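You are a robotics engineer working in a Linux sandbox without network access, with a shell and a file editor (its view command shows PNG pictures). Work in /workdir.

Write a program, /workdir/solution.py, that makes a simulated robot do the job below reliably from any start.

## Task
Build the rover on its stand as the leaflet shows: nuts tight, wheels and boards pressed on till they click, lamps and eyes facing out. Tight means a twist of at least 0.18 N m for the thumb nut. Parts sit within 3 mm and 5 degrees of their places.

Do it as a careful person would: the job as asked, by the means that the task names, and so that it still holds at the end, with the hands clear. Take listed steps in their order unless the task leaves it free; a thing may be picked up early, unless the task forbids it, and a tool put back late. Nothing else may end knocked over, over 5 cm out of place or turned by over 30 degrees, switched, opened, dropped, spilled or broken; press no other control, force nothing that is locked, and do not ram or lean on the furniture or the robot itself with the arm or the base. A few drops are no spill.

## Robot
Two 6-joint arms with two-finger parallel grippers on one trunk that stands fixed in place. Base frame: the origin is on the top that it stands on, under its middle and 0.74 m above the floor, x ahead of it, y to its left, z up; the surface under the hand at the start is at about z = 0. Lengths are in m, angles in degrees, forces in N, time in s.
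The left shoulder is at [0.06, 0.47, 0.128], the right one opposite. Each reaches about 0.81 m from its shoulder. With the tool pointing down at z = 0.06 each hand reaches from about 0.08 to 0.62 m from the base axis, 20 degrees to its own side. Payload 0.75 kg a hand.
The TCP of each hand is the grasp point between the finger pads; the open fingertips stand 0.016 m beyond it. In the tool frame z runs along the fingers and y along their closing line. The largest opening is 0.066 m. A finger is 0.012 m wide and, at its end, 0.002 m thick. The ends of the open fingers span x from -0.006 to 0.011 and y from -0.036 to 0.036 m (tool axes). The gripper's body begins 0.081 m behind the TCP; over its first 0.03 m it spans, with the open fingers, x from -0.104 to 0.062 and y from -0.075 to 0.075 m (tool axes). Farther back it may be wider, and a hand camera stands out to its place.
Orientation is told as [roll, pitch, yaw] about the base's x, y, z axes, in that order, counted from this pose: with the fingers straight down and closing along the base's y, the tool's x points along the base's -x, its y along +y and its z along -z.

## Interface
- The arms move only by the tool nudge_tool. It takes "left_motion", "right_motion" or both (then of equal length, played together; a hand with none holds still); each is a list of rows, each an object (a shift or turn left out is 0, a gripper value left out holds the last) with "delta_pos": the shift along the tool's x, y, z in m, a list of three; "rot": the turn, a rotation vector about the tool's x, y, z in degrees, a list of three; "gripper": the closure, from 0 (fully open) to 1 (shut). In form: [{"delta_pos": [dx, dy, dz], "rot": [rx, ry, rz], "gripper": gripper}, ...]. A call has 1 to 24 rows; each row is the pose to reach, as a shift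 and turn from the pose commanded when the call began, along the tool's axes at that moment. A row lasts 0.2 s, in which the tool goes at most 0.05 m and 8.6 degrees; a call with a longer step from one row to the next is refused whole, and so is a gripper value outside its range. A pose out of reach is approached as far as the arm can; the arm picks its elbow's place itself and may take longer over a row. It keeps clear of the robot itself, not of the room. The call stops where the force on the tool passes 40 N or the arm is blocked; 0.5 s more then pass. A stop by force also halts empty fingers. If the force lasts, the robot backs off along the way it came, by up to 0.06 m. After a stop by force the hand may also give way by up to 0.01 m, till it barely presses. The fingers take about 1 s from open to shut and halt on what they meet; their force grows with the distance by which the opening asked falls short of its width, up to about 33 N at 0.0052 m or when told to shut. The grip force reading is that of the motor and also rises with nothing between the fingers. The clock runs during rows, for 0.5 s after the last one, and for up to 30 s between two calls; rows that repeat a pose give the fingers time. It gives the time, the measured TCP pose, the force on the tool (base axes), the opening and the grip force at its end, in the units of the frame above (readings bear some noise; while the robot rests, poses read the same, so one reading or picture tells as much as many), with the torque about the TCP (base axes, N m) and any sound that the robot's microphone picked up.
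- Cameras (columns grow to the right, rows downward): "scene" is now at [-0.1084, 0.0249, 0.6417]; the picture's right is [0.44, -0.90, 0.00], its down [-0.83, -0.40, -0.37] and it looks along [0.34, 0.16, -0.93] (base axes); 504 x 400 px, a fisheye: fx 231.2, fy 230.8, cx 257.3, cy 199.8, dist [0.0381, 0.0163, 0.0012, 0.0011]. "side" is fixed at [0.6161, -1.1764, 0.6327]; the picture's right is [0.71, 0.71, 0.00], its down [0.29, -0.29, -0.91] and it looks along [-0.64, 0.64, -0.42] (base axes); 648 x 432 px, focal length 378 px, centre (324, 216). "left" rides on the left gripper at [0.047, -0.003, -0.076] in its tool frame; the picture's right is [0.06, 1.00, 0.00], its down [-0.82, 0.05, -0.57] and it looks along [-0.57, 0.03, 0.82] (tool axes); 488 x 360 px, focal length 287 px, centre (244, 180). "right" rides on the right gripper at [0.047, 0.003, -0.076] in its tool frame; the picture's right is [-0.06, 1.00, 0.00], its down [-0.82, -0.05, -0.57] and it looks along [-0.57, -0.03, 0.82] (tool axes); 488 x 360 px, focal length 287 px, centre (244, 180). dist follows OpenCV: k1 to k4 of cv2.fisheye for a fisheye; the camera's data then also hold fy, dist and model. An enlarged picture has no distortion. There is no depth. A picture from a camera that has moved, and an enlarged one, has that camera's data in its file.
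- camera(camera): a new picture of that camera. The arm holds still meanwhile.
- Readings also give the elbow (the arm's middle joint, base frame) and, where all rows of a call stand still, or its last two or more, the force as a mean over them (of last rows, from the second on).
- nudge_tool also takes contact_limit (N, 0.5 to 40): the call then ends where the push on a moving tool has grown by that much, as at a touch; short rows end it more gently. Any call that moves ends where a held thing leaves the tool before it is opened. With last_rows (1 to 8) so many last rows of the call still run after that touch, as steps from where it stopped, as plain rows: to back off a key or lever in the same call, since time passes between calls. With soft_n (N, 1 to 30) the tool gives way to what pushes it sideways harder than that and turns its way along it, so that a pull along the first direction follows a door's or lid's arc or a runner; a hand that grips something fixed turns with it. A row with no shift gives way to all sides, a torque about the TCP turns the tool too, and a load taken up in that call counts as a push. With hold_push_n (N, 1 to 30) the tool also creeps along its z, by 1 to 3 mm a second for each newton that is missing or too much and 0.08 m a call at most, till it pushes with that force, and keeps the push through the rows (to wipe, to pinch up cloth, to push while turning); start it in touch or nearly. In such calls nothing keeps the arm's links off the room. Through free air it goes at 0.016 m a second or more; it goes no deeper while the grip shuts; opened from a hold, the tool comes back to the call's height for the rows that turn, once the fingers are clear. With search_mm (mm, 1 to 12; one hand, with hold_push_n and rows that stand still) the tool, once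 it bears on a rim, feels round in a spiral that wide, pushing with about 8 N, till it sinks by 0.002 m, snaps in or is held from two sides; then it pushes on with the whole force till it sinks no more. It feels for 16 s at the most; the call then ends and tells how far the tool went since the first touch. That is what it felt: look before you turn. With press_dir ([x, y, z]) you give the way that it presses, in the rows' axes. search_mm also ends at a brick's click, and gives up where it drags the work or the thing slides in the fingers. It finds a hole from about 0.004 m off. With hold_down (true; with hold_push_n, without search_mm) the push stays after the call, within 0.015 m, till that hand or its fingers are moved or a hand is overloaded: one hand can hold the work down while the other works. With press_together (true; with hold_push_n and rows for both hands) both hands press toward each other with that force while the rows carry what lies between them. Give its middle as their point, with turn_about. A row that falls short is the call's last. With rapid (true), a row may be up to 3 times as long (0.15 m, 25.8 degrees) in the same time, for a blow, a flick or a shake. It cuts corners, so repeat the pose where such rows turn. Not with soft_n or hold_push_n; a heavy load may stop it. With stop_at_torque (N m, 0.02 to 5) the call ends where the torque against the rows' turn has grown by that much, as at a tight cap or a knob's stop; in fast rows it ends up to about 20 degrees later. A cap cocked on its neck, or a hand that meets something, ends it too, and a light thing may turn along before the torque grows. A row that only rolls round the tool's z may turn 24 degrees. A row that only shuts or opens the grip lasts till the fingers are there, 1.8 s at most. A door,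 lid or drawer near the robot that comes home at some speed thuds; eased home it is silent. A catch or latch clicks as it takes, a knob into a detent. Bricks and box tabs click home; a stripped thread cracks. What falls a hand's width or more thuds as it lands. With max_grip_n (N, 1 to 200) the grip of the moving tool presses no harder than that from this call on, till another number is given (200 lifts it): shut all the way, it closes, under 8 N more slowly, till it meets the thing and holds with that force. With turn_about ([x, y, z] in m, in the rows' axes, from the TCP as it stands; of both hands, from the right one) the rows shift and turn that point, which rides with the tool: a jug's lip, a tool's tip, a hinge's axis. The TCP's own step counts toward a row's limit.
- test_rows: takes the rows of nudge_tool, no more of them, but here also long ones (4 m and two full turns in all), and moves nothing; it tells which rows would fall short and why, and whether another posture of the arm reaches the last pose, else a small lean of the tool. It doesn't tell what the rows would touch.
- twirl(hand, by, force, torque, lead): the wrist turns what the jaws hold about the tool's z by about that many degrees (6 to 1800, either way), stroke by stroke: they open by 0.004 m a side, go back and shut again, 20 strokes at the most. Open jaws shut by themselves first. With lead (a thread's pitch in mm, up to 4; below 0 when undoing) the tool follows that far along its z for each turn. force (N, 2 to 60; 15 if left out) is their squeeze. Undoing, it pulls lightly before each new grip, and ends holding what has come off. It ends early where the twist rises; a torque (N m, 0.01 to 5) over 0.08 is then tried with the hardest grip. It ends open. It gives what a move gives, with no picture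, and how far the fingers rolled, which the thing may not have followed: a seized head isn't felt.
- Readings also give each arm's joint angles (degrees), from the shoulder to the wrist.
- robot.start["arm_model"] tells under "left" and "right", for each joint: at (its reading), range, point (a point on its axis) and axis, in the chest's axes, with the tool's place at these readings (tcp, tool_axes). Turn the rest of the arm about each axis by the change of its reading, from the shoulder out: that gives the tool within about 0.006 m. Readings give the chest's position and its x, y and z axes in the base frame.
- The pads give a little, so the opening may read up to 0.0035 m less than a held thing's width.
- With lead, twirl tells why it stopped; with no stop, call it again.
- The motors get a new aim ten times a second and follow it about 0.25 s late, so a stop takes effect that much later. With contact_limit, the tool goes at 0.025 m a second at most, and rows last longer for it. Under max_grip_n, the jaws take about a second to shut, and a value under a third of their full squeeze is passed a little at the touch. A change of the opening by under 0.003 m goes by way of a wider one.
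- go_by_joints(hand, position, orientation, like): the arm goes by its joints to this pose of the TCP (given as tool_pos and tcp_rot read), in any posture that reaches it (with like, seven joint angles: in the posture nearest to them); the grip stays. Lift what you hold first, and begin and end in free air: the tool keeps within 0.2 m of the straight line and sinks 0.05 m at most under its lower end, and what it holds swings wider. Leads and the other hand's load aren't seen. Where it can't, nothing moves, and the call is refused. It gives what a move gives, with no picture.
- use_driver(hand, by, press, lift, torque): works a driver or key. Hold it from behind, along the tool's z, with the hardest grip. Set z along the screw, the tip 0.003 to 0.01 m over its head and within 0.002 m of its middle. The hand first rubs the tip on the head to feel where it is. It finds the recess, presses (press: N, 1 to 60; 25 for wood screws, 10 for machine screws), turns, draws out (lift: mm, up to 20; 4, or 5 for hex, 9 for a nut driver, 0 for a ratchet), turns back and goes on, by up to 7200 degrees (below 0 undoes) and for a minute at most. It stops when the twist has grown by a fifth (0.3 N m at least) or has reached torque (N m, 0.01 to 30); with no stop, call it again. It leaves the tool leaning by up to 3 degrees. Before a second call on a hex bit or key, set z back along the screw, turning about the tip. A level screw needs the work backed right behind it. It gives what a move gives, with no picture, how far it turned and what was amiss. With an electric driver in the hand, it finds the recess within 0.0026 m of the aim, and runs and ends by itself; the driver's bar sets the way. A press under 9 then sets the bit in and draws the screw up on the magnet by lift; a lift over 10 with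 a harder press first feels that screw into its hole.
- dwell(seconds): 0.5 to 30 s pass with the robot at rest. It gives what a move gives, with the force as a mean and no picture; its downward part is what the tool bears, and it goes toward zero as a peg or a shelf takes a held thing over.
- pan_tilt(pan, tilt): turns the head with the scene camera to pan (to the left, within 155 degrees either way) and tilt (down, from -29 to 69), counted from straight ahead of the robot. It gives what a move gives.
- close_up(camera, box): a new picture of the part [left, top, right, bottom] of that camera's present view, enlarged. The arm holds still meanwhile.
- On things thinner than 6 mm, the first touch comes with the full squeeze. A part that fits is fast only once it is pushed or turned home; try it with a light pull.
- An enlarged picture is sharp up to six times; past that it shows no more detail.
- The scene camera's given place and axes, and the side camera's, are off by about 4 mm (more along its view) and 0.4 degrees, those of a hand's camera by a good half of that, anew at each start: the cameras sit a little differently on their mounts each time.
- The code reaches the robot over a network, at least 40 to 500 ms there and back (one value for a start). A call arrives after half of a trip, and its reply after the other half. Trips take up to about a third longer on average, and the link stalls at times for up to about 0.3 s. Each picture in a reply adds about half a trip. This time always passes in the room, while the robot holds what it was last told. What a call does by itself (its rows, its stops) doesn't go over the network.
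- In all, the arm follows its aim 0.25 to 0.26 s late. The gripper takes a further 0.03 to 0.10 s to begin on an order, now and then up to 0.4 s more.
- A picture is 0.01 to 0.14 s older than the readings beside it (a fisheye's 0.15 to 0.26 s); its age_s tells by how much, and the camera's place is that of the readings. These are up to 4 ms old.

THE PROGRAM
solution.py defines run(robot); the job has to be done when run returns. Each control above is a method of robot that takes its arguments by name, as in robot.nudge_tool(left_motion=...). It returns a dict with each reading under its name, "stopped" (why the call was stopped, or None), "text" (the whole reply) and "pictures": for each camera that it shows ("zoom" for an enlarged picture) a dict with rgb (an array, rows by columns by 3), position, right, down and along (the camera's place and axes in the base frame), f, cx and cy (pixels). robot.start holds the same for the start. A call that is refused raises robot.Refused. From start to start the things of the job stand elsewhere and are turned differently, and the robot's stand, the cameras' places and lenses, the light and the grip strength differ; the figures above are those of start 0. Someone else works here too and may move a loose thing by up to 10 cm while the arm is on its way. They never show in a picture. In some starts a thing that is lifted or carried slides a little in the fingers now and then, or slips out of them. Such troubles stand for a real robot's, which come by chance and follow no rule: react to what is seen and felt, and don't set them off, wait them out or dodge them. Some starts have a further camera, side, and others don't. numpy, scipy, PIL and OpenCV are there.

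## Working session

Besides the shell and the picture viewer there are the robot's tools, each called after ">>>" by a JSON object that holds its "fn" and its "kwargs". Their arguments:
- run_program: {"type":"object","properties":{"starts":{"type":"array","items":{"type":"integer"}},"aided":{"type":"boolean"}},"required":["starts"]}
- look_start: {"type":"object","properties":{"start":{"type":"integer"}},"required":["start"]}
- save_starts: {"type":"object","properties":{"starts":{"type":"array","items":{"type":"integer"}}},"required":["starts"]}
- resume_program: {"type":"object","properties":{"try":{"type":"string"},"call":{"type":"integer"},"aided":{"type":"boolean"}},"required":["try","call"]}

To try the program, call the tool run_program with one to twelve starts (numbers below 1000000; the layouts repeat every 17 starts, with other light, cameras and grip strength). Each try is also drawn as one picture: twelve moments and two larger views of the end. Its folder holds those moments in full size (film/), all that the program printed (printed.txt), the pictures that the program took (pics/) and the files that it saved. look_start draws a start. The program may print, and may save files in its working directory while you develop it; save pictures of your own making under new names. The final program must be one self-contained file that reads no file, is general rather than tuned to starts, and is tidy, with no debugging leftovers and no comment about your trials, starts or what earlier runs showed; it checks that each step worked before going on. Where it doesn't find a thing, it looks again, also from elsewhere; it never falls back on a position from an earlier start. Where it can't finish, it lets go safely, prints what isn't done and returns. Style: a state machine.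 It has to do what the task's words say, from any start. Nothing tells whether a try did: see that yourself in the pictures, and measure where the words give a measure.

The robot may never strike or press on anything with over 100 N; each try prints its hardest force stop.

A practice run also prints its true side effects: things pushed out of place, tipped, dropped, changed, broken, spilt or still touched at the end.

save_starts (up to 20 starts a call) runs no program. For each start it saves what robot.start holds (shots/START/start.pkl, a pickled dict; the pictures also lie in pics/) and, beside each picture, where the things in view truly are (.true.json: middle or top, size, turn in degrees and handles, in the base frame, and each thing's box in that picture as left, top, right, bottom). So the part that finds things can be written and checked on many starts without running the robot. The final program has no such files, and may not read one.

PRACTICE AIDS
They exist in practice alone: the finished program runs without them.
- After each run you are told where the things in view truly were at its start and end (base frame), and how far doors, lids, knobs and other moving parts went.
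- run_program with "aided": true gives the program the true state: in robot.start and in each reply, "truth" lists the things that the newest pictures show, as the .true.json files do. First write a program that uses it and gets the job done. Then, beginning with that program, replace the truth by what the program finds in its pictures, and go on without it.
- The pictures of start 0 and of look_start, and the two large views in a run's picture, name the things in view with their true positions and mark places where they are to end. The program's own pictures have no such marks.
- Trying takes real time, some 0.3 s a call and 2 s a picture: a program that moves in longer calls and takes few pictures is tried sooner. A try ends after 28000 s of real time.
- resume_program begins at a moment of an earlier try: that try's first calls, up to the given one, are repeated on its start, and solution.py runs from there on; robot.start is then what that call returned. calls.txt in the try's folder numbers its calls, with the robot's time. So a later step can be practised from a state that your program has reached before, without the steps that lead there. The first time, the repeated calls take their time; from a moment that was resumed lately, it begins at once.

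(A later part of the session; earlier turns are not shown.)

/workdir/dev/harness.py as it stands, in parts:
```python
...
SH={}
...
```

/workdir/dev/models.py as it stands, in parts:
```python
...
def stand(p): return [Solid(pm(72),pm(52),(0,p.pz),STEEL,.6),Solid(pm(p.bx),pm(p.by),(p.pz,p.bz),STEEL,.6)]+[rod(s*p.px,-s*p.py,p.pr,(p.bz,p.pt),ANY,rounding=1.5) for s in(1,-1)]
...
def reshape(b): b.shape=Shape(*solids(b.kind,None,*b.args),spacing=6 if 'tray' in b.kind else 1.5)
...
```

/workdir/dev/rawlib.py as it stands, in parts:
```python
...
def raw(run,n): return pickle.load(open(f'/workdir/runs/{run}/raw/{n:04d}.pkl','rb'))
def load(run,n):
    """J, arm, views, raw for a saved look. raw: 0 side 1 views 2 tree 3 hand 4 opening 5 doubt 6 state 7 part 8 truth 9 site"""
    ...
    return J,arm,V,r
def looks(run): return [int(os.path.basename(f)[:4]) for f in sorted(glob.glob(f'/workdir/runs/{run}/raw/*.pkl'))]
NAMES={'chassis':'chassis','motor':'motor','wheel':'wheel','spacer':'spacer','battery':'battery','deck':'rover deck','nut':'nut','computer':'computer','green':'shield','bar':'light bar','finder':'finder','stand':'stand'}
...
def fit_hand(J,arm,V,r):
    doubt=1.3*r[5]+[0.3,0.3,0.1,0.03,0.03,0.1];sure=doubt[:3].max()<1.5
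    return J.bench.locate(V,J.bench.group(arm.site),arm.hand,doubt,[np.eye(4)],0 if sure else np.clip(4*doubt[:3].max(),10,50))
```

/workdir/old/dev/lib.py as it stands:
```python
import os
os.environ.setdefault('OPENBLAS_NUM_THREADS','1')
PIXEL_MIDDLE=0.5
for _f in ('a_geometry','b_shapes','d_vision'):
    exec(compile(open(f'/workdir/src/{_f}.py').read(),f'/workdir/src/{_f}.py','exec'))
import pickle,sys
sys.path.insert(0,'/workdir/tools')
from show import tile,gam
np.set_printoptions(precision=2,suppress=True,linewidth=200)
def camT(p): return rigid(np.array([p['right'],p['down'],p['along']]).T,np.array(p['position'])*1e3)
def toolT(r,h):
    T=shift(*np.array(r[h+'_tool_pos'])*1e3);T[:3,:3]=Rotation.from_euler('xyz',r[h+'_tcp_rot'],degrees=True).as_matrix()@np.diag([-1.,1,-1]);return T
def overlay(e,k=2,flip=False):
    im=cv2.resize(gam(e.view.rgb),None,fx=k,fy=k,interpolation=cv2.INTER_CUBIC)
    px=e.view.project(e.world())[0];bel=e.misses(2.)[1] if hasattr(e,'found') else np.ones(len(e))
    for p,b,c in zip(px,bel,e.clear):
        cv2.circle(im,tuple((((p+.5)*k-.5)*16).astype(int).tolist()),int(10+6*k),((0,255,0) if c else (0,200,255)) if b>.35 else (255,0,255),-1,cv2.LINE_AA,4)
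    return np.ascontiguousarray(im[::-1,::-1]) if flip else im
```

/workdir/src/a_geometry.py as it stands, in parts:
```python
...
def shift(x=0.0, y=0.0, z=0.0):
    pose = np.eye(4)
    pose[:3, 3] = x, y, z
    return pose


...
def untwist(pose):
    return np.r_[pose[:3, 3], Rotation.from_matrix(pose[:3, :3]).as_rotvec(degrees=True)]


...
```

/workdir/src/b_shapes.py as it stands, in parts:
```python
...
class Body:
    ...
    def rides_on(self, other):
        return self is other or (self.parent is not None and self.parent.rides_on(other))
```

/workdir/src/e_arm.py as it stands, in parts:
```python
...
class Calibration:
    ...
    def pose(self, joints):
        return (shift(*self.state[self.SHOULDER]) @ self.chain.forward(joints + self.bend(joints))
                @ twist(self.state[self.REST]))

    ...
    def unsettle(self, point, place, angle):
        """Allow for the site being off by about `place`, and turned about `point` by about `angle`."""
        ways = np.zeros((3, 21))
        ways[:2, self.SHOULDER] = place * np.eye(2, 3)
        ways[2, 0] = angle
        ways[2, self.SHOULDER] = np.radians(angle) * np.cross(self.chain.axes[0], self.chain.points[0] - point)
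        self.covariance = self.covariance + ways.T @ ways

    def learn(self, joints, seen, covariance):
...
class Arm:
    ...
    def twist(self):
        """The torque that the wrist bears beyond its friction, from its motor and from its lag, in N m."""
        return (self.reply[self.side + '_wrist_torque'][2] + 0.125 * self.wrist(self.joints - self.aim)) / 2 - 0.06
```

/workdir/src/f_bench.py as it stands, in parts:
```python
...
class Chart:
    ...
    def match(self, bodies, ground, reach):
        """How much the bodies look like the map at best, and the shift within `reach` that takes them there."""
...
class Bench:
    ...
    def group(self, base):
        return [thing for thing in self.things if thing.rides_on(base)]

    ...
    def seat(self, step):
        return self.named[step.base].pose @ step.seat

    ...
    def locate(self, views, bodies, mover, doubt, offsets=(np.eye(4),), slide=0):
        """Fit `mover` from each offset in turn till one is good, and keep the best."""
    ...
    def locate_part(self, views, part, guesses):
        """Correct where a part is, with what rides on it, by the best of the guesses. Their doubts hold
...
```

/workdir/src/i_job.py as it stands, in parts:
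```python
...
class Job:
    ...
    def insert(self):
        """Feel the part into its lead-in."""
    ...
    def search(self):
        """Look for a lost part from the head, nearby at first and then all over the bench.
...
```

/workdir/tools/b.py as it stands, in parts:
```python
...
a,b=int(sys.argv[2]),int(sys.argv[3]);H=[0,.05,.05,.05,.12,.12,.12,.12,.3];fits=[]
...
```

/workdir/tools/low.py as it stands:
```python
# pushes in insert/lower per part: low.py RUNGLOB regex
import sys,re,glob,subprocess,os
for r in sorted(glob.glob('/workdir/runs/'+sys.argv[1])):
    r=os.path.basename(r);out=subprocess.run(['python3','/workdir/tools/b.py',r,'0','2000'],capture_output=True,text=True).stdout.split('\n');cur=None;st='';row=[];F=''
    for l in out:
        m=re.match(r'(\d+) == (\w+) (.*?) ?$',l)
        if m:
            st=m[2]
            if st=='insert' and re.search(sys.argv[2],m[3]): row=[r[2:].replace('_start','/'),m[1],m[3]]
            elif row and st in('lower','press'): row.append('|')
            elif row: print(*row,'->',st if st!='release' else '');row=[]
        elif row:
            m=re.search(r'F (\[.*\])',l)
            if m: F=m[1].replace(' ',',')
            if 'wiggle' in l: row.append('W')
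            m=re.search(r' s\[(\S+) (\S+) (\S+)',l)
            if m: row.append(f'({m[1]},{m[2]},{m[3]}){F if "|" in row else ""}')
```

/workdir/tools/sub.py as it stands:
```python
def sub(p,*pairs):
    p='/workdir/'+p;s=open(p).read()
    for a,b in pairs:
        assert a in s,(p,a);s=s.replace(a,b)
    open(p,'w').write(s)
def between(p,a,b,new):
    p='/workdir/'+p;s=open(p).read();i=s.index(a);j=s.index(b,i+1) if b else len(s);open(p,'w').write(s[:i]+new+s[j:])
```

```bash
cd /workdir && cat > tmp/w1.py <<'EOF'
import sys;sys.path.insert(0,'/workdir/dev')
from rawlib import *
for run in sys.argv[1:]:
    sh={}
    for l in open(f'/workdir/runs/{run}/log.txt'):
        m=re.match(r' *(\d+) +\d+ fit#\d+ \w+ hand (\[.*\]) m (\S+)/(\d+)',l)
        if m: sh[int(m[1])]=float(m[3])
    k=0
    for n in looks(run):
        if sh.get(n,1)>0.72: continue
        k+=1
        J,arm,V,r=load(run,n);B=J.bench
        f=fit_hand(J,arm,V,r);s1,seen=f.match();p1=arm.hand.pose
        d=np.array([3,3,2,.6,.6,1.2])
        f=B.locate(V,B.group(arm.site),arm.hand,d,[np.eye(4),shift(z=2),shift(z=-2)],22);s2=f.match()[0]
        if s2>s1+0.04: print(run,n,r[6],r[7],'%.2f>%.2f/%d'%(s1,s2,seen),untwist(inv(p1)@arm.hand.pose).round(1),np.sqrt(np.diag(f.covariance))[:3].round(1))
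    print(run,k,'of',len(sh))
EOF
(python3 tmp/w1.py 028_start6 024_start20 024_start13 > tmp/o1 & python3 tmp/w1.py 024_start19 024_start1 024_start4 > tmp/o2; wait); cat tmp/o1 tmp/o2 | tr -s ' '
```

```text
028_start6 668 inspect rear nut 0.64>0.69/309 [ 0.3 -1.2 0.6 0.8 -0.2 -1.9] [0.4 0.2 0.4]
028_start6 704 bring front nut 0.38>0.70/284 [ 0.9 2.2 -0. 1.2 0.1 -1.7] [0.3 0.2 0.4]
028_start6 707 insert front nut 0.64>0.70/250 [-1.2 -0.5 -0. 1.1 -0.3 -0.1] [0.2 0.2 0.3]
028_start6 711 insert front nut 0.66>0.78/215 [ 0. -0.4 -0.1 1.1 0. -0. ] [0.2 0.1 0.3]
028_start6 715 screw front nut 0.66>0.78/213 [ 0. -0.4 -0. 1.1 0.1 0. ] [0.2 0.1 0.3]
028_start6 823 tighten front nut 0.60>0.68/210 [ 0.1 -0.7 -1.6 0.9 -0.6 0.1] [0.1 0.2 0.4]
028_start6 883 tighten front nut 0.64>0.69/195 [ 0.1 -0.4 -1.2 1. -0.5 0.1] [0.1 0.2 0.4]
028_start6 902 tighten front nut 0.62>0.70/205 [-0. 0.8 1.7 -0.9 0.8 -0.3] [0.1 0.2 0.4]
028_start6 985 tighten front nut 0.67>0.76/208 [ 0. 0.2 1.5 0.1 0.7 -0.2] [0.2 0.2 0.5]
028_start6 1004 tighten front nut 0.61>0.72/199 [ 1. 0.1 -1. -0.4 -0.2 0.1] [0.2 0.2 0.4]
028_start6 1021 tighten front nut 0.61>0.70/199 [ 0.8 -0.2 -0.4 0.6 0.1 0.1] [0.2 0.2 0.3]
028_start6 1132 insert purple board 0.68>0.73/330 [ 0.2 -0.8 -0. 0.8 0.2 0.2] [0.2 0.1 0.3]
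028_start6 1190 bring left light bar 0.35>0.78/408 [-6.2 0.8 0.3 -0.5 0.3 -0.6] [0.4 0.4 0.4]
028_start6 64 of 191
024_start20 39 insert chassis 0.53>0.86/26 [-0. -1.1 -3.3 -0.1 -0. 0.1] [3. 0.7 0.4]
024_start20 142 inspect left motor 0.72>0.78/570 [-0.2 -0.8 -0.2 0.6 -0.2 0.2] [0.3 0.2 0.4]
024_start20 219 insert left wheel 0.50>0.62/319 [ 0.6 -0. -0.4 -0. 0.9 -0.1] [0.2 0.2 0.4]
024_start20 224 insert left wheel 0.46>0.54/322 [-0.8 -1.3 -0.2 0.7 1. -1.3] [0.2 0.2 0.4]
024_start20 227 insert left wheel 0.46>0.72/296 [-0.6 -1. -0.3 0.4 1. -2.1] [0.1 0.2 0.4]
024_start20 250 insert left wheel 0.65>0.69/372 [ 0.2 0.2 -0.2 -0.1 0.5 0. ] [0.1 0.2 0.4]
024_start20 254 press left wheel 0.67>0.73/362 [ 0.6 0.1 -0.3 -0.1 1. 0.2] [0.1 0.2 0.4]
024_start20 661 insert front nut 0.57>0.64/289 [-0.3 0.7 3.1 0. 1.5 -0.3] [0.2 0.3 0.5]
024_start20 665 screw front nut 0.59>0.68/287 [ 0. -0.4 -0.2 1.3 -0.1 0.1] [0.2 0.1 0.3]
024_start20 669 screw front nut 0.64>0.68/266 [-0.8 0.1 1.6 0.8 0.8 -0.2] [0.2 0.2 0.4]
024_start20 741 tighten front nut 0.67>0.72/252 [-2.4 -0.1 3.5 -1. 1.1 0.4] [0.2 0.2 0.4]
024_start20 796 tighten front nut 0.65>0.72/258 [-2.5 0.1 3.8 -0.8 1.2 0.1] [0.2 0.2 0.5]
024_start20 918 take green board 0.57>0.62/354 [-1.1 -0.1 1.4 -0.1 0.3 -0.4] [0.2 0.1 0.4]
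024_start20 1234 insert range finder 0.70>0.77/293 [ 1.1 -0.3 0.3 0.1 0.1 -1.1] [0.4 0.3 0.6]
024_start20 1239 insert range finder 0.68>0.79/294 [ 1.2 -0.4 0.2 0.2 -0.2 -1.2] [0.4 0.3 0.6]
024_start20 1243 lower range finder 0.71>0.80/283 [ 0.9 -0.2 0.3 0.1 0.1 -1. ] [0.4 0.3 0.6]
024_start20 1257 lower range finder 0.67>0.80/286 [ 1. -0.1 0.6 0.2 -0. -1.1] [0.3 0.3 0.5]
024_start20 1301 insert range finder 0.62>0.67/354 [-0.4 -0.1 0.2 0.4 -0.5 0.3] [0.4 0.3 0.6]
024_start20 1306 insert range finder 0.68>0.78/262 [ 0.7 0.1 0.6 0.5 0.9 -1.1] [0.3 0.3 0.5]
024_start20 1310 lower range finder 0.71>0.78/239 [ 0.5 0.2 0.5 0.4 0.8 -1. ] [0.3 0.3 0.5]
024_start20 73 of 245
024_start13 611 insert front nut 0.67>0.79/245 [ 0.3 -0.4 -0.1 0.9 0.1 0.1] [0.2 0.1 0.3]
024_start13 615 screw front nut 0.68>0.79/260 [ 0.1 -0.4 0.1 0.7 0.1 0. ] [0.2 0.1 0.3]
024_start13 630 screw front nut 0.62>0.73/255 [-0.1 0.5 0.1 -1.6 -0.2 -0.1] [0.2 0.2 0.4]
024_start13 634 screw front nut 0.62>0.72/256 [-0.1 0.5 0.1 -1.5 -0.1 -0.1] [0.2 0.2 0.4]
024_start13 638 screw front nut 0.63>0.72/259 [-0.1 0.4 0.2 -1.4 -0.1 -0.1] [0.2 0.2 0.4]
024_start13 642 screw front nut 0.64>0.73/255 [-0.1 0.5 0.1 -1.5 -0.1 -0.1] [0.2 0.2 0.4]
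024_start13 646 screw front nut 0.62>0.71/255 [-0. 0.4 0. -1.4 -0.2 -0.1] [0.2 0.2 0.4]
024_start13 655 screw front nut 0.61>0.71/259 [-0.1 0.4 0.1 -1.4 -0.1 -0.1] [0.2 0.2 0.4]
024_start13 659 screw front nut 0.61>0.70/257 [-0.1 0.5 0. -1.4 -0.2 -0.1] [0.2 0.2 0.4]
024_start13 663 screw front nut 0.63>0.70/263 [-0.1 0.5 0.2 -1.6 -0.1 -0.1] [0.2 0.2 0.4]
024_start13 667 screw front nut 0.61>0.70/258 [-0.1 0.5 0.2 -1.6 -0.1 -0.1] [0.2 0.2 0.4]
024_start13 671 screw front nut 0.63>0.72/255 [-0.1 0.5 0.3 -1.8 -0.1 -0.1] [0.2 0.2 0.4]
024_start13 682 screw front nut 0.64>0.72/255 [-0. 0.5 -0.1 -1.5 -0.2 -0.2] [0.2 0.2 0.4]
024_start13 688 tighten front nut 0.63>0.67/257 [ 0. -0.3 0. 0.8 0. 0.1] [0.2 0.2 0.4]
024_start13 934 insert purple board 0.72>0.80/360 [ 0.1 -0.6 -0. 0.6 0. 0.3] [0.2 0.1 0.3]
024_start13 967 insert blue board 0.68>0.72/611 [ 0. -0.5 -0.1 0.4 -0. 0.5] [0.2 0.2 0.3]
024_start13 1065 bring right light bar 0.71>0.78/601 [-0.2 0.1 -0.5 -0.2 -0.4 -0.2] [0.2 0.2 0.4]
024_start13 1110 insert range finder 0.61>0.77/354 [ 2. -0.5 0.2 0.2 0. -1.7] [0.3 0.3 0.6]
024_start13 1114 insert range finder 0.57>0.76/275 [ 2.1 -0.5 0.6 0.2 0. -2.1] [0.3 0.3 0.6]
024_start13 50 of 219
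024_start19 619 screw front nut 0.63>0.67/257 [-0. -0.3 0.2 0.8 0.1 0.1] [0.2 0.1 0.3]
024_start19 712 tighten front nut 0.60>0.65/224 [-0. -0.2 -0.1 0.8 -0. 0.1] [0.2 0.2 0.4]
024_start19 728 tighten front nut 0.61>0.66/226 [-0. -0.2 -0.1 0.9 0. 0.1] [0.2 0.2 0.4]
024_start19 742 tighten front nut 0.61>0.66/227 [ 0. -0.2 -0.1 1. 0. 0.1] [0.2 0.2 0.4]
024_start19 1290 insert range finder 0.67>0.78/392 [ 1.2 0.3 0.6 -0.2 -0. -1.2] [0.3 0.3 0.5]
024_start19 1295 insert range finder 0.61>0.77/337 [ 1.4 0.2 0.6 -0.2 -0.1 -1.5] [0.3 0.2 0.5]
024_start19 1299 lower range finder 0.60>0.71/285 [ 1.6 -0. 0.5 -0.2 -0.1 -1.6] [0.3 0.2 0.5]
024_start19 54 of 225
024_start1 227 press right wheel 0.72>0.82/204 [-0.1 -0.2 -0.7 0. 0.9 -0.2] [0.1 0.1 0.3]
024_start1 232 press right wheel 0.70>0.80/216 [-0.2 -0.2 -0.5 0.1 0.9 -0.4] [0.1 0.1 0.3]
024_start1 269 insert left wheel 0.62>0.67/269 [ 0.7 -0.3 -2.7 -0.6 -1.5 0.1] [0.4 0.3 0.6]
024_start1 274 insert left wheel 0.64>0.70/282 [ 0.4 -0.9 -0.4 0.3 -0. 0.5] [0.3 0.2 0.5]
024_start1 343 take front spacer 0.62>0.67/193 [ 0.1 -0.1 -0.2 0.4 -0.2 0.1] [0.2 0.1 0.4]
024_start1 37 of 234
024_start4 229 insert left wheel 0.67>0.75/194 [ 0.8 -1.5 -3.2 -0.6 0.3 -0.3] [0.1 0.2 0.4]
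024_start4 234 insert left wheel 0.54>0.67/191 [ 0.4 -0.9 -2.2 -0.4 0.2 0.2] [0.1 0.2 0.4]
024_start4 716 tighten front nut 0.72>0.80/228 [ 0. 0.6 -0.1 -2. 0. -0.2] [0.2 0.2 0.4]
024_start4 755 tighten front nut 0.67>0.74/231 [-0. 0.4 -0.1 -1.6 -0. -0.1] [0.2 0.2 0.3]
024_start4 927 insert purple board 0.70>0.78/366 [ 0.1 -0.7 -0. 0.7 0. 0.2] [0.2 0.1 0.2]
024_start4 43 of 227
```

```bash
cd /workdir && cat > dev/replay2.py <<'EOF'
# sequential replay of the looks at the stand with a variant of locate_hand. usage: replay2.py MODE RUN...
import sys;sys.path.insert(0,'/workdir/dev')
from rawlib import *
import rawlib
def locate_hand(B,arm,views,but,play):
    doubt = 1.3 * arm.calibration.doubt(arm.joints) + [0.3, 0.3, 0.1, 0.03, 0.03, 0.1]
    offsets = [twist(doubt * [0, 0, up, 0, 0, about]) for up in (0, 0.6, -0.6) for about in (0, 0.8, -0.8)]
    sure, group = doubt[:3].max() < 1.5, B.group(arm.site)
    first=arm.hand.local
    fit = B.locate(views, group, arm.hand, doubt, offsets[:1] if sure else offsets, 0 if sure else np.clip(4 * doubt[:3].max(), 10, 50))
    if fit.match()[0]<.5:
        arm.calibration.unsettle(arm.site.pose[:3,3],3,1);doubt=1.3*arm.calibration.doubt(arm.joints);arm.hand.local=first
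        fit = B.locate(views, group, arm.hand, doubt, offsets, 22)
    loose={b:FLAT*play for b in (B.named['chassis'],B.named['deck']) if b in group and b is not but}
    if play and loose: fit=Fit(views,group,B.scene,{arm.hand:doubt,**loose},(5,3))
    share=fit.match()[0]
    if share > 0.5: arm.calibration.learn(arm.joints, arm.hand.pose, 2 * fit.covariance[:6,:6])
    arm.hand.pose=arm.calibration.pose(arm.joints)
    return share
play=float(sys.argv[1]);ALL={};SH=[]
for run in sys.argv[2:]:
    keep={};last={};shs=[]
    for n in looks(run):
        r=raw(run,n)
        if r[9]!='stand': continue
        J,arm,V,r=load(run,n);B=J.bench;arm.joints=r[10]
        if B.stand not in arm.sites:
            arm.sites[B.stand]=arm.calibration;arm.calibration.state=r[11];arm.calibration.unsettle(B.stand.pose[:3,3],3,1)
        for k in('chassis','deck'):
            if k in keep and r[7]!=k: B.named[k].local=keep[k]
        arm.hand.pose=arm.calibration.pose(arm.joints);P=B.named.get(r[7] or '')
        sh=locate_hand(B,arm,V,P,play);shs.append(sh)
        for k in('chassis','deck'):
            if B.named[k].rides_on(B.stand) and r[7]!=k: keep[k]=B.named[k].local
        if P and P.rides_on(arm.hand) and r[6] in('insert','lower','press'):
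            B.locate_part(V,P,CARRIED[:1]);st=next(s for s in LEAFLET if s.part==P.name);last[P.name]=untwist(inv(B.seat(st))@P.pose)
    SH+=shs
    print(run,'share %.3f'%np.mean(shs),'chassis',untwist(keep['chassis'])[[0,1,5]].round(1),'deck',untwist(keep['deck'])[[0,1,5]].round(1))
    for k,v in last.items(): ALL.setdefault(k,[]).append(v)
for k,v in ALL.items(): v=np.array(v)[:,[0,1,2,5]];print('%-16s'%k,'mean',v.mean(0).round(1),'rms',np.sqrt((v**2).mean(0)).round(2))
v=np.vstack([x for k,x in ALL.items() if re.search('comp|board|bar|finder|nut',k)]);print('all',np.sqrt((v[:,:2]**2).mean(0)).round(2),'share',np.mean(SH).round(3),np.percentile(SH,[1,5]).round(2))
EOF
R="024_start13 024_start19 024_start20 024_start4"; time (timeout 560 python3 dev/replay2.py 0 $R > tmp/o1 2>&1 & timeout 560 python3 dev/replay2.py 0.3 $R > tmp/o2 2>&1; wait); cat tmp/o1 tmp/o2 | tr -s ' '
```

```text
024_start13 share 0.788 chassis [-0. 0.1 -0. ] deck [ 0.2 -0.3 0.3]
024_start19 share 0.776 chassis [ 0. 0. -0.] deck [ 0. -0.6 0.1]
024_start20 share 0.770 chassis [ 0. -0. -0.1] deck [ 0.4 -0.2 -0. ]
024_start4 share 0.794 chassis [ 0. 0.1 -0. ] deck [-0. -0.4 0. ]
chassis mean [-0. -0.2 -0.4 -0. ] rms [0.43 0.98 1.04 0.09]
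right motor mean [-0.2 -0.3 0.7 0. ] rms [0.6 0.33 0.73 0.19]
left motor mean [-0.2 0.5 0.8 0. ] rms [0.39 0.59 0.8 0.13]
right wheel mean [-0.3 -0.2 0.1 -0.1] rms [0.35 0.29 0.13 0.17]
left wheel mean [ 0.2 0.1 0.7 -0.1] rms [0.69 0.5 1.04 0.22]
rear spacer mean [ 0.2 -0. 0.2 0. ] rms [0.25 0.5 0.49 0.09]
front spacer mean [-0.2 -0.3 -0.6 0. ] rms [0.54 0.33 0.7 0.1 ]
battery mean [ 0.1 -0.4 -0.3 0.2] rms [0.37 0.49 0.35 0.2 ]
deck mean [ 0.2 -0.2 0.7 0.1] rms [0.44 0.5 0.79 0.21]
rear nut mean [0. 0.2 6.4 0.1] rms [0.2 0.35 6.38 0.16]
front nut mean [-0.2 -0.6 6.2 0. ] rms [0.85 0.64 6.26 0.03]
computer mean [-0.6 0.5 1.2 -0. ] rms [0.64 0.5 1.2 0.07]
green board mean [-0.8 0.6 1. 0.1] rms [0.87 0.61 1.11 0.16]
purple board mean [-0.1 0.4 1.1 0. ] rms [0.16 0.44 1.1 0.12]
blue board mean [-0.2 0.2 1.2 0.1] rms [0.18 0.35 1.25 0.2 ]
left light bar mean [-0.3 -0.1 0.8 -0.1] rms [0.41 0.12 0.77 0.2 ]
right light bar mean [ 0.7 -0. -0.3 -0. ] rms [0.67 0.22 0.76 0.08]
range finder mean [-0. 0.3 -0.7 0. ] rms [0.15 0.59 1.1 0.21]
all [0.54 0.46] share 0.782 [0.6 0.63]
024_start13 share 0.820 chassis [-0.2 0. -0.1] deck [ 0.3 0.5 -0.2]
024_start19 share 0.802 chassis [-0.2 0.1 -0.5] deck [-0.3 -0.1 -0.2]
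024_start20 share 0.804 chassis [-0.2 -0.2 0. ] deck [ 0.5 0.7 -0.1]
024_start4 share 0.824 chassis [ 0.3 0.3 -0.6] deck [-0.4 0.4 -0.1]
chassis mean [-0. -0.2 -0.4 -0. ] rms [0.43 0.98 1.04 0.09]
right motor mean [-0.2 -0.3 0.7 0. ] rms [0.58 0.29 0.73 0.15]
left motor mean [-0.2 0.4 0.7 0. ] rms [0.39 0.54 0.74 0.15]
right wheel mean [-0.2 -0.2 -0.1 0.1] rms [0.28 0.26 0.19 0.18]
left wheel mean [ 0.1 -0. 0.2 -0.1] rms [0.21 0.4 0.31 0.22]
rear spacer mean [0.2 0.1 0.2 0.1] rms [0.29 0.52 0.51 0.1 ]
front spacer mean [-0.2 -0.2 -0.4 -0. ] rms [0.52 0.27 0.63 0.09]
battery mean [ 0.1 -0.4 -0.3 0.1] rms [0.4 0.53 0.35 0.19]
deck mean [ 0.2 -0.2 0.7 0.1] rms [0.47 0.47 0.78 0.21]
rear nut mean [0. 0.1 6.3 0.1] rms [0.22 0.35 6.33 0.16]
front nut mean [ 0.1 0.3 6.3 -0.2] rms [0.25 0.46 6.33 0.32]
computer mean [-0.3 -0.2 1.2 0.2] rms [0.31 0.23 1.17 0.32]
green board mean [-0.9 0.2 1. 0.2] rms [0.99 0.19 1.11 0.32]
purple board mean [-0. 0. 1.1 0.2] rms [0.09 0.08 1.07 0.24]
blue board mean [-0.1 0. 1.1 0.3] rms [0.1 0.14 1.14 0.34]
left light bar mean [ 0.1 0. 0.5 -0.1] rms [0.31 0.17 0.51 0.35]
right light bar mean [ 0.4 -0.1 -0. 0. ] rms [0.47 0.27 0.52 0.06]
range finder mean [-0. 0.1 -0.8 0.1] rms [0.22 0.51 1.19 0.22]
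all [0.42 0.3 ] share 0.812 [0.63 0.68]
real	3m6.872s
user	5m3.274s
sys	0m1.594s
```

```bash
cd /workdir && sed -i "s/for b in (B.named\['chassis'\],B.named\['deck'\])/for b in map(B.named.get,LOOSE)/; s/for k in('chassis','deck')/for k in LOOSE/g; s/^play=float(sys.argv\[1\])/LOOSE=('chassis','deck')+('left motor','right motor')*('m' in sys.argv[1]);play=float(sys.argv[1].strip('m'))/" dev/replay2.py; R="024_start13 024_start19 024_start20 024_start4"; (timeout 560 python3 dev/replay2.py 0.5 $R > tmp/o1 2>&1 & timeout 560 python3 dev/replay2.py 0.25m $R > tmp/o2 2>&1; wait); cat tmp/o1 tmp/o2 | tr -s ' ' | grep -v "spacer\|battery\|^chassis"; python3 tools/low.py '024_*' 'green|computer' | cut -c1-150 | sort -k3
```

```text
024_start13 share 0.820 chassis [-0.3 -0. -0.1] deck [ 0.2 0.4 -0.2]
024_start19 share 0.804 chassis [-0.3 -0.3 -0.6] deck [-0.4 -0.3 -0.1]
024_start20 share 0.805 chassis [-0.5 -0.1 0.1] deck [0.5 0.6 0.1]
024_start4 share 0.824 chassis [ 0.1 -0.1 -0.7] deck [-0.5 0.3 -0.1]
right motor mean [-0.2 -0.3 0.7 0. ] rms [0.55 0.32 0.72 0.14]
left motor mean [-0.2 0.5 0.7 -0. ] rms [0.38 0.54 0.74 0.17]
right wheel mean [-0.2 -0.2 -0.3 0.1] rms [0.26 0.24 0.27 0.22]
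left wheel mean [ 0.1 -0. 0.1 -0. ] rms [0.23 0.41 0.31 0.21]
deck mean [ 0.2 -0.2 0.7 0.1] rms [0.49 0.46 0.78 0.23]
rear nut mean [0. 0.1 6.3 0.1] rms [0.22 0.27 6.33 0.15]
front nut mean [ 0.1 0.5 6.4 -0.3] rms [0.28 0.68 6.36 0.41]
computer mean [-0.4 -0.2 1.2 0.2] rms [0.46 0.21 1.19 0.33]
green board mean [-1.2 0.2 1.1 0.3] rms [1.18 0.22 1.14 0.31]
purple board mean [-0. 0. 1.1 0.2] rms [0.09 0.08 1.09 0.28]
blue board mean [-0.1 -0. 1.1 0.3] rms [0.09 0.14 1.14 0.35]
left light bar mean [ 0.1 0. 0.4 -0.1] rms [0.36 0.16 0.48 0.33]
right light bar mean [ 0.4 -0.1 -0. 0. ] rms [0.48 0.26 0.54 0.09]
range finder mean [-0.1 0.1 -0.9 -0. ] rms [0.25 0.51 1.22 0.29]
all [0.49 0.33] share 0.813 [0.63 0.68]
024_start13 share 0.826 chassis [ 0. 0.1 -0. ] deck [ 0.2 0.5 -0.3]
024_start19 share 0.807 chassis [ 0.1 0.2 -0.4] deck [-0.4 -0.1 -0.4]
024_start20 share 0.812 chassis [-0.2 0. -0.1] deck [ 0.5 0.7 -0.1]
024_start4 share 0.827 chassis [ 0.4 0.3 -0.4] deck [-0.5 0.4 -0.2]
right motor mean [-0.2 -0.3 0.7 0. ] rms [0.58 0.3 0.73 0.16]
left motor mean [-0.1 0.4 0.7 0. ] rms [0.38 0.55 0.68 0.13]
right wheel mean [-0.2 -0.2 0. 0.1] rms [0.29 0.33 0.16 0.2 ]
left wheel mean [ 0. -0.2 0.1 -0.1] rms [0.18 0.36 0.36 0.16]
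deck mean [ 0.3 -0.2 1.1 0.1] rms [0.53 0.39 1.1 0.22]
rear nut mean [0.1 0.2 6.3 0. ] rms [0.24 0.27 6.34 0.16]
front nut mean [ 0.1 0.1 6.3 -0.2] rms [0.25 0.24 6.3 0.24]
computer mean [-0.4 -0.2 1. 0.2] rms [0.41 0.18 0.99 0.32]
green board mean [-1.1 0.1 0.9 0.3] rms [1.11 0.17 0.91 0.34]
purple board mean [-0.1 0. 0.9 0.2] rms [0.14 0.08 0.88 0.25]
blue board mean [-0.1 0. 1. 0.3] rms [0.12 0.14 1.06 0.35]
left light bar mean [ 0.1 0. 0.4 -0.1] rms [0.3 0.16 0.47 0.34]
right light bar mean [ 0.4 -0.1 0.1 -0. ] rms [0.45 0.27 0.44 0.06]
range finder mean [-0. 0.2 -0.8 0. ] rms [0.19 0.57 1.18 0.25]
all [0.46 0.27] share 0.818 [0.64 0.69]
4/20 887 computer (-.1,-.2,11) (-.3,.5,1.2) | -> 
4/17 905 computer (-.2,-.1,8.3) (-.4,.3,2.3) | (-.6,.5,0)[-1,-1,10] -> 
4/19 814 computer (-.4,.6,10.2) (-.8,.4,1.4) | -> 
4/4 837 computer (-.5,.6,10.5) (1.5,.3,5.4) W (2.2,1.1,5.6) (0,.1,10.2) (-.6,.4,1.2) | -> 
4/14 945 computer (-.7,.3,10.7) (.9,.5,5.2) W (.8,.9,5.8) (.4,-1.4,9.4) (.5,.7,5.5) W (.6,1,5.8) (-.5,-.7,9.8) (1,.1,5.6) W (.9,.8,5.8) (.7,-.9,10.3) 
4/1 852 computer (.2,.3,8.9) (-.6,-.1,2.9) | (-1,-.4,.9)[1,2,15] -> 
4/10 823 computer (.8,.1,10) (-.4,-.2,.7) | -> 
4/13 831 computer (1.1,-.3,10.2) (-.5,.6,2) | (-.7,.6,1)[0,3,15] -> 
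4/19 848 green board (-.2,-1,7.2) (-1.2,.1,1.6) | (-1,.3,.5)[0,0,12] -> 
4/17 941 green board (-.6,.2,8.9) (-.5,.3,1.1) | (-.7,.4,.2)[0,1,12] -> 
4/10 856 green board (-.8,-.6,7.8) (-.5,0,1.4) | (-.3,.2,.5)[-1,-2,10] -> 
4/4 886 green board (-.8,.4,9.1) (-.4,.7,.7) | -> 
4/13 868 green board (-1,.6,8.8) (-1.1,.6,1.2) | -> 
4/20 922 green board (.2,-.4,7.9) (-.8,.7,1.7) | -> 
4/1 888 green board (.2,1.1,7.6) (.6,.2,7.1) W (1,2.1,6.4) (1.3,.5,9.1) (.8,0,3.8) W (-.7,.1,1.4) | (-1.1,-.3,.6)[4,9,-1] -> 
4/14 1019 green board (0,-.2,8.6) (.5,1.2,5.3) W (.7,1.1,5.1) (-.7,-.9,7.5) (-.9,.3,1.7) | (-1.1,.6,.9)[0,2,16] -> 
```

```bash
cd /workdir && cat > tools/insp.py <<'EOF'
# mean seat offsets at inspect, last held look, and hold changes: insp.py RUNGLOB
import sys,re,glob,subprocess,os,numpy as np
D={}
for r in sorted(glob.glob('/workdir/runs/'+sys.argv[1])):
    r=os.path.basename(r);out=subprocess.run(['python3','/workdir/tools/b.py',r,'0','2000'],capture_output=True,text=True).stdout.split('\n');st='';last=h0=None
    for l in out:
        m=re.match(r'(\d+) == (\w+) (.*?) ?$',l)
        if m: st,p=m[2],m[3]
        s=re.search(r' s\[(.*?)\]',l);h=re.search(r' h\[(.*?)\]',l);f=lambda m:np.array(m[1].split(),float)
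        if h and st=='take': h0=f(h);last=None
        if s and h and st in('insert','lower','press'): last=np.r_[f(s)[:3],(f(h)-h0)[[0,2,4]]]
        if s and st=='inspect' and last is not None: D.setdefault(p,[]).append(np.r_[f(s)[:3],last])
for k,v in D.items(): v=np.array(v);m=np.median(v,0).round(1);print('%-16s'%k,len(v),'inspect',m[:3],'held',m[3:6],'sd',v[:,3:6].std(0).round(1),'hold change x z nod',m[6:])
EOF
python3 tools/insp.py '02[348]_*' | tr -s ' '; grep -n -A10 "def computer_shape\|def green_board_shape" src/c_kit.py
```

```text
chassis 20 inspect [0. 0. 0.] held [-0.1 0. 0.2] sd [0.3 0.4 0.6] hold change x z nod [ 0. -0.1 -0.2]
right motor 20 inspect [ 0.1 -0.2 0. ] held [ 0.2 -0.4 0.6] sd [0.5 0.3 0.3] hold change x z nod [0. 0.2 0.3]
left motor 20 inspect [0. 0.2 0. ] held [-0.2 0.5 0.6] sd [0.3 0.4 0.2] hold change x z nod [0. 0.2 0.4]
right wheel 20 inspect [0. 0. 0.] held [-0.2 0. -0.2] sd [0.2 0.2 0.3] hold change x z nod [0. 0. 0.1]
left wheel 20 inspect [0.1 0. 0. ] held [0.3 0. 0.4] sd [0.4 0.3 0.4] hold change x z nod [0. 0. 0.1]
rear spacer 20 inspect [ 0.1 -0.2 0. ] held [ 0.1 -0.4 -0.1] sd [0.3 0.4 0.4] hold change x z nod [ 0. -0.1 0. ]
front spacer 19 inspect [-0.1 -0.1 0. ] held [-0.4 -0.1 0. ] sd [0.5 0.4 0.6] hold change x z nod [ 0. -0.1 0.1]
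battery 19 inspect [ 0.1 -0.2 0. ] held [ 0. -0.2 -0.3] sd [0.2 0.5 0.2] hold change x z nod [-0.1 0.2 0.3]
deck 19 inspect [ 0.1 -0.2 0. ] held [ 0. -0.2 0.9] sd [0.4 0.4 0.5] hold change x z nod [0. 0.1 0.2]
rear nut 19 inspect [0.2 0. 0. ] held [0.2 0.1 6.3] sd [0.2 0.2 0.4] hold change x z nod [ 0. -0.2 0.3]
front nut 18 inspect [ 0.2 -0.5 0. ] held [ 0.2 -0.4 6.4] sd [0.7 0.4 0.4] hold change x z nod [ 0. -0.1 0.2]
computer 18 inspect [0. 0. 0.] held [-0.6 0.3 1. ] sd [0.3 0.4 0.3] hold change x z nod [ 0. 0.2 -0.2]
green board 18 inspect [-0.1 0. 0. ] held [-0.6 0.6 0.8] sd [0.4 0.4 0.4] hold change x z nod [ 0. -0.1 -0.1]
purple board 18 inspect [0. 0. 0.] held [-0.1 0.2 1. ] sd [0.2 0.3 0.2] hold change x z nod [ 0. 0. -0.3]
blue board 19 inspect [ 0. -0.1 0. ] held [-0.2 0. 1.1] sd [0.1 0.2 0.4] hold change x z nod [ 0. 0.1 -0.5]
left light bar 21 inspect [-0.1 0. 0. ] held [-0.3 -0.1 0.7] sd [0.4 0.2 0.7] hold change x z nod [ 0. 0. -0.1]
right light bar 39 inspect [ 0. -0.1 0. ] held [ 0.1 -0.1 0. ] sd [0.7 0.6 1.1] hold change x z nod [0. 0. 0.]
range finder 21 inspect [ 0.1 -0.1 0. ] held [ 0. 0.2 -0.5] sd [0.3 0.7 1.2] hold change x z nod [0. 0.1 0. ]
78:def computer_shape():
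79-    vents = [Solid(span(0.6, x), (0, 10.9), (10.95, 11.02), BLACK, weight=0.3) for x in range(-18, 19, 4)]
80-    return Shape(Solid(span(29.8), span(14.8), (0, 11), WHITE, 1.2), Solid(span(20), (-11.2, -6.9), (11, 15.3), BLACK, 1),
81-                 *vents, spacing=1.5)
82-
83-
84:def green_board_shape():
85-    return Shape(Solid(span(30), span(15), (8.3, 9.8), GREEN, 0.3),
86-                 Solid(span(28.9), (9.35, 14.8), (0, 8.3), BLACK), Solid(span(28.9), (-14.8, -3.9), (0, 8.3), BLACK),
87-                 Solid(span(1.65, -18), span(7), (9.8, 14.7), BLACK, 1),
88-                 Solid(span(2.45, 18), span(5), (9.8, 14.7), BLACK, 1),
89-                 Solid(span(3.9), span(3.5, 4), (9.8, 10.8), BLACK, weight=0.5),
90-                 Solid(span(3), span(2, -8), (9.8, 10.8), BLACK, weight=0.5), spacing=1.5)
91-
92-
93-def small_board_shape(colour, chip):
94-    return Shape(Solid(span(8), span(10.95), (9.5, 11), colour, 0.3), Solid(span(7.85), span(10.85), (0, 9.5), BLACK),
```

```bash
cd /workdir && cat > tmp/t1.py <<'EOF'
import sys;sys.path.insert(0,'/workdir/dev')
from rawlib import *
import subprocess
r=raw('024_start13',831 if 831 in looks('024_start13') else looks('024_start13')[150]);print(r[8][0])
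for key,name in(('computer','computer'),('shield','green board')):
  E=[]
  for run in sorted(map(os.path.basename,glob.glob('/workdir/runs/02[34]_*'))):
    out=subprocess.run(['python3','/workdir/tools/b.py',run,'700','1150'],capture_output=True,text=True).stdout.split('\n');st=p=''
    def rel(n):
        T=raw(run,n)[8];c=[t for t in T if key in t['name']];d=[t for t in T if 'rover deck' in t['name']]
        if c and d:
            a=np.radians(d[0]['yaw_deg']+90) if 'yaw_deg' in d[0] else np.radians(d[0]['yaw']+90);v=(np.array(c[0]['centre'])-d[0]['centre'])*1e3
            return np.array([v[0]*np.cos(a)+v[1]*np.sin(a),-v[0]*np.sin(a)+v[1]*np.cos(a),v[2]])
    rows=[];fin=None
    for l in out:
        m=re.match(r'(\d+) == (\w+) (.*?) ?$',l)
        if m: st,p=m[2],m[3]
        s=re.search(r'^(\d+) .* s\[(.*?)\]',l)
        if s and p==name:
            t=rel(int(s[1]))
            if t is None: continue
            if st in('insert','press'): rows.append((np.array(s[2].split(),float)[:3],t))
            if st=='inspect' and fin is None: fin=t
    if fin is not None and rows: E+=[np.r_[s,t-fin] for s,t in rows]
  E=np.array(E)
  for lo,hi in((-2,1.8),(3.5,7),(7,15)):
    k=(E[:,2]>lo)&(E[:,2]<hi);print(name,lo,hi,k.sum(),'true',E[k,3:].mean(0).round(2),'est-true',(E[k,:3]-E[k,3:]).mean(0).round(2),(E[k,:3]-E[k,3:]).std(0).round(2))
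EOF
python3 tmp/t1.py
```

```text
{'name': 'build stand', 'centre': [0.177, 0.009, 0.02], 'size': [0.104, 0.144, 0.039], 'yaw': -83.0, 'tilt': 0, 'foot_top_z': [0.0, 0.039]}
computer -2 1.8 17 true [ 0.12 -0.12 -0.18] est-true [-0.71  0.32  1.16] [0.42 0.54 0.53]
computer 3.5 7 8 true [ 2.71 -0.1   4.38] est-true [-1.66  0.77  1.21] [0.33 0.19 0.34]
computer 7 15 21 true [ 1.1  -0.35  8.67] est-true [-0.88  0.33  1.19] [0.47 0.5  0.35]Traceback (most recent call last):
  File "/workdir/tmp/t1.py", line 27, in <module>
    k=(E[:,2]>lo)&(E[:,2]<hi);print(name,lo,hi,k.sum(),'true',E[k,3:].mean(0).round(2),'est-true',(E[k,:3]-E[k,3:]).mean(0).round(2),(E[k,:3]-E[k,3:]).std(0).round(2))
       ~^^^^^
IndexError: too many indices for array: array is 1-dimensional, but 2 were indexed
```

```bash
cd /workdir && cat > tmp/t2.py <<'EOF'
import sys;sys.path.insert(0,'/workdir/dev')
from rawlib import *
D={}
for run in sorted(map(os.path.basename,glob.glob('/workdir/runs/024_*'))):
    L=[(n,raw(run,n)[6:8]) for n in looks(run)]
    for name in sys.argv[1:]:
        tk=[n for n,s in L if s==('take',name)];ins=[n for n,s in L if s==('insert',name)];isp=[n for n,s in L if s==('inspect',name)]
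        if len(tk)<2 or not isp: continue
        row=[];d=np.array([2,2,2,.1,.1,.3])
        J,arm,V,r=load(run,tk[1]);B=J.bench;P=B.named[name];h=arm.hand.pose
        B.locate(V,[t for t in B.group(arm.site) if t is not P],arm.hand,d);row+=list(untwist(inv(h)@arm.hand.pose)[[0,2]]);arm.hand.pose=h
        B.locate(V,[P],arm.hand,d);row+=list(untwist(inv(h)@arm.hand.pose)[[0,2]])
        J,arm,V,r=load(run,ins[0]);h=arm.pads.local
        B.locate(V,[P],arm.pads,[2,1,2,.3,.3,.5]);row+=list(untwist(inv(h)@arm.pads.local)[[0,2]])
        h=arm.hand.pose;B.locate(V,B.group(arm.site),arm.hand,d);row+=list(untwist(inv(h)@arm.hand.pose)[[0,2]])
        J,arm,V,r=load(run,isp[0]);fit_hand(J,arm,V,r);h=P.pose
        B.locate(V,[P],P,d);row+=list(untwist(inv(h)@P.pose)[[0,2]])
        D.setdefault(name,[]).append(row)
print('hand@take w/o part | part only | held part | hand@insert | seated part')
for k,v in D.items(): print(k,len(v),np.median(v,0).round(1).reshape(-1,2).tolist(),np.std(v,0).round(1)[1::2])
EOF
(python3 tmp/t2.py computer 'green board' 'purple board' 'blue board' 'range finder'> tmp/o1 & python3 tmp/t2.py 'right motor' deck 'rear nut' 'left light bar' 'rear spacer' > tmp/o2; wait); cat tmp/o1 tmp/o2
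```

```text
Traceback (most recent call last):
  File "/workdir/tmp/t2.py", line 5, in <module>
    L=[(n,raw(run,n)[6:8]) for n in looks(run)]
          ~~~^^^^^^^
  File "/workdir/dev/rawlib.py", line 11, in raw
    def raw(run,n): return pickle.load(open(f'/workdir/runs/{run}/raw/{n:04d}.pkl','rb'))
                                       ~~~~^^^^^^^^^^^^^^^^^^^^^^^^^^^^^^^^^^^^^^^^^^^^^
FileNotFoundError: [Errno 2] No such file or directory: '/workdir/runs/024_start6/raw/1004.pkl'
Traceback (most recent call last):
  File "/workdir/tmp/t2.py", line 5, in <module>
    L=[(n,raw(run,n)[6:8]) for n in looks(run)]
          ~~~^^^^^^^
  File "/workdir/dev/rawlib.py", line 11, in raw
    def raw(run,n): return pickle.load(open(f'/workdir/runs/{run}/raw/{n:04d}.pkl','rb'))
                                       ~~~~^^^^^^^^^^^^^^^^^^^^^^^^^^^^^^^^^^^^^^^^^^^^^
FileNotFoundError: [Errno 2] No such file or directory: '/workdir/runs/024_start6/raw/1004.pkl'
```

```bash
cd /workdir && sed -i 's/int(os.path.basename(f)\[:4\])/int(os.path.basename(f)[:-4])/' dev/rawlib.py; (python3 tmp/t2.py computer 'green board' 'purple board' 'blue board' 'range finder'> tmp/o1 & python3 tmp/t2.py 'right motor' deck 'rear nut' 'left light bar' 'rear spacer' > tmp/o2; wait); cat tmp/o1 tmp/o2; df -h /workdir | tail -1
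```

```text
hand@take w/o part | part only | held part | hand@insert | seated part
computer 8 [[-0.1, 0.1], [0.4, -0.6], [-0.3, 0.4], [0.1, 0.0], [-0.5, 1.1]] [0.1 0.1 0.2 0.2 0.6]
green board 8 [[-0.2, 0.1], [-0.2, 0.2], [0.2, -0.3], [0.0, 0.0], [-0.4, 0.8]] [0.2 0.6 0.3 0.4 0.8]
purple board 8 [[0.0, -0.1], [-0.1, 0.3], [-0.3, 0.6], [-0.1, 0.0], [-0.5, 1.9]] [0.1 0.1 0.4 0.3 0.7]
blue board 8 [[-0.0, -0.0], [-0.2, 0.6], [-0.5, 0.9], [-0.2, 0.1], [-0.7, 2.1]] [0.1 0.1 0.5 0.1 0.5]
range finder 8 [[0.2, -0.4], [0.0, -0.5], [0.0, 0.1], [0.2, -0.0], [-0.2, -0.5]] [0.8 0.7 0.5 0.6 0.3]
hand@take w/o part | part only | held part | hand@insert | seated part
right motor 10 [[0.0, -0.2], [-0.1, -0.1], [-0.0, 0.0], [-0.2, -0.1], [-0.1, 1.3]] [0.2 0.2 0.2 0.4 0.6]
deck 8 [[0.2, 0.1], [-0.2, 0.2], [-0.1, 0.1], [0.2, -0.1], [0.2, 0.1]] [0.1 0.1 0.1 0.3 0.3]
rear nut 8 [[-0.1, -0.2], [-0.2, 0.3], [0.3, -0.7], [0.0, 0.0], [0.1, 0.0]] [0.1 0.3 0.2 0.2 0.3]
left light bar 8 [[-0.1, 0.0], [-0.2, 0.0], [0.0, 0.0], [0.2, 0.1], [-0.3, 0.9]] [0.7 0.2 0.2 0.8 0.4]
rear spacer 9 [[-0.1, 0.1], [0.1, -0.1], [-0.2, 0.0], [0.1, 0.1], [0.0, -0.0]] [0.1 0.4 0.3 0.2 0.4]
/dev/vda        252G   24G   58G  29% /
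```

```bash
cd /workdir && python3 - <<'EOF'
import sys; sys.path.insert(0,'/workdir/tools')
from sub import *
sub('dev/replay2.py',("        arm.hand.pose=arm.calibration.pose(arm.joints);P=","""        for k,z in Z.items():
            b=B.named[k]
            if b.rides_on(B.stand): b.local=b.local.copy();b.local[2,3]=z
        arm.hand.pose=arm.calibration.pose(arm.joints);P="""),
("for run in sys.argv[2:]:","""Z=eval(os.environ.get('Z','{}'))
for s in LEAFLET:
    if s.part in Z: s.seat[2,3]=Z[s.part]
for run in sys.argv[2:]:"""),("        if r[9]!='stand': continue","        if r[9]!='stand' or (r[6] in('screw','tighten') and n%3): continue"))
EOF
R="024_start13 024_start19 024_start20 024_start4"; (Z="{'deck':37.6}" timeout 560 python3 dev/replay2.py 0.25m $R > tmp/o1 2>&1 & Z="{'deck':37.3,'computer':3.7}" timeout 560 python3 dev/replay2.py 0.25m $R > tmp/o2 2>&1; wait); (timeout 560 python3 dev/replay2.py 0.25m $R > tmp/o3 2>&1 &  Z="{'computer':4}" timeout 560 python3 dev/replay2.py 0.25m $R > tmp/o4 2>&1; wait) ; cat tmp/o1 tmp/o2 tmp/o3 tmp/o4| tr -s ' ' | grep -v "spacer\|battery\|^chassis\|wheel\|motor\|^024" | sed 's/ rms.*//' | tr '\n' ';' | sed 's/\(share[^;]*\);/\1\n\n/g'; grep -n -A16 "def deck_shape" src/c_kit.py
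```

```text
deck mean [ 0.3 -0.2 0.5 0.1];rear nut mean [-0. 0.2 6.8 -0. ];front nut mean [-0. 0.1 6.8 -0.1];computer mean [-0.1 -0.2 0.5 0.2];green board mean [-0.5 0.1 0.4 0.2];purple board mean [ 0. -0. 0.5 0.2];blue board mean [ 0. -0. 0.6 0.3];left light bar mean [ 0.1 0.1 0.3 -0.1];right light bar mean [ 0.4 -0.1 0.1 -0. ];range finder mean [-0. 0.2 -0.9 0. ];all [0.3 0.28] share 0.82 [0.63 0.69]

deck mean [ 0.3 -0.2 0.8 0.1];rear nut mean [0.1 0.2 6.6 0. ];front nut mean [ 0.1 0.1 6.5 -0.2];computer mean [-0.2 -0.2 0. 0.2];green board mean [-0.8 0.1 -0.1 0.3];purple board mean [ 0.1 -0.1 0. 0.2];blue board mean [ 0.1 -0. 0.2 0.3];left light bar mean [ 0.1 0. 0.7 -0.1];right light bar mean [ 0.3 -0.1 0.5 0.1];range finder mean [ 0. 0.1 -0.4 0.1];all [0.34 0.24] share 0.82 [0.63 0.69]

deck mean [ 0.3 -0.2 1.1 0.1];rear nut mean [0.1 0.2 6.3 0. ];front nut mean [ 0.2 0.1 6.3 -0.2];computer mean [-0.4 -0.2 0.9 0.2];green board mean [-1.1 0.1 0.8 0.3];purple board mean [-0.1 0. 0.9 0.2];blue board mean [-0.1 -0. 1. 0.3];left light bar mean [ 0.1 0. 0.4 -0.1];right light bar mean [ 0.4 -0.1 0. -0. ];range finder mean [-0. 0.2 -0.8 0. ];all [0.45 0.26] share 0.817 [0.63 0.68]

deck mean [ 0.3 -0.2 1.1 0.1];rear nut mean [0.1 0.2 6.3 0. ];front nut mean [ 0.2 0.1 6.3 -0.2];computer mean [-0.4 -0.2 -0.1 0.2];green board mean [-0.9 0.1 -0.2 0.3];purple board mean [ 0. -0.1 -0.1 0.2];blue board mean [ 0.2 -0. 0.2 0.3];left light bar mean [ 0. 0. 1. -0.1];right light bar mean [ 0.2 -0.1 0.8 0.1];range finder mean [ 0. 0. -0.1 0.1];all [0.38 0.22] share 0.818 [0.63 0.69]

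58:def deck_shape():
59-    pockets = (span(28.2), (18.9, 29.9), 7.6), (span(28.2), (-29.9, -18.9), 7.6), ((-82.6, -69.1), span(24.6), 10.1)
60-    return Shape(Solid((-83, 70), span(30), (0, 3), ORANGE, 0.4), Solid(span(20), span(3), (3, 8.8), ORANGE, 0.8, 0.3),
61-                 hole(54, 0, 3.5, 3), hole(-54, 0, 3.5, 3), *(Solid(x, y, (3, z), ORANGE, weight=0.4) for x, y, z in pockets))
62-
63-
64-def motor_shape(side):
65-    return Shape(Solid((-31.9, 5), span(9.4), (0, 22), YELLOW, 1.5),
66-                 axle(-21, 11.2, 2.6, (9.4 * side, 21.1 * side), WHITE, rounding=0.8),
67-                 Solid((5, 11.8), span(8.2), span(10.8, 11.2), WHITE, 1.5, 0.5),
68-                 Solid((11.8, 27), span(8), span(10, 11.2), ANY, 4, 0),
69-                 Solid((27, 31.6), span(6.9), span(9.2, 11.2), BLACK, 2, 0.5), spacing=1.5)
70-
71-
72-def wheel_shape():
73-    """The wheel's frame lies in its middle; the hub points along y."""
74-    return Shape(axle(0, 0, 29.8, span(4.6), BLACK, rounding=1), axle(0, 0, 5.6, (4.6, 13.2), BLACK),
```

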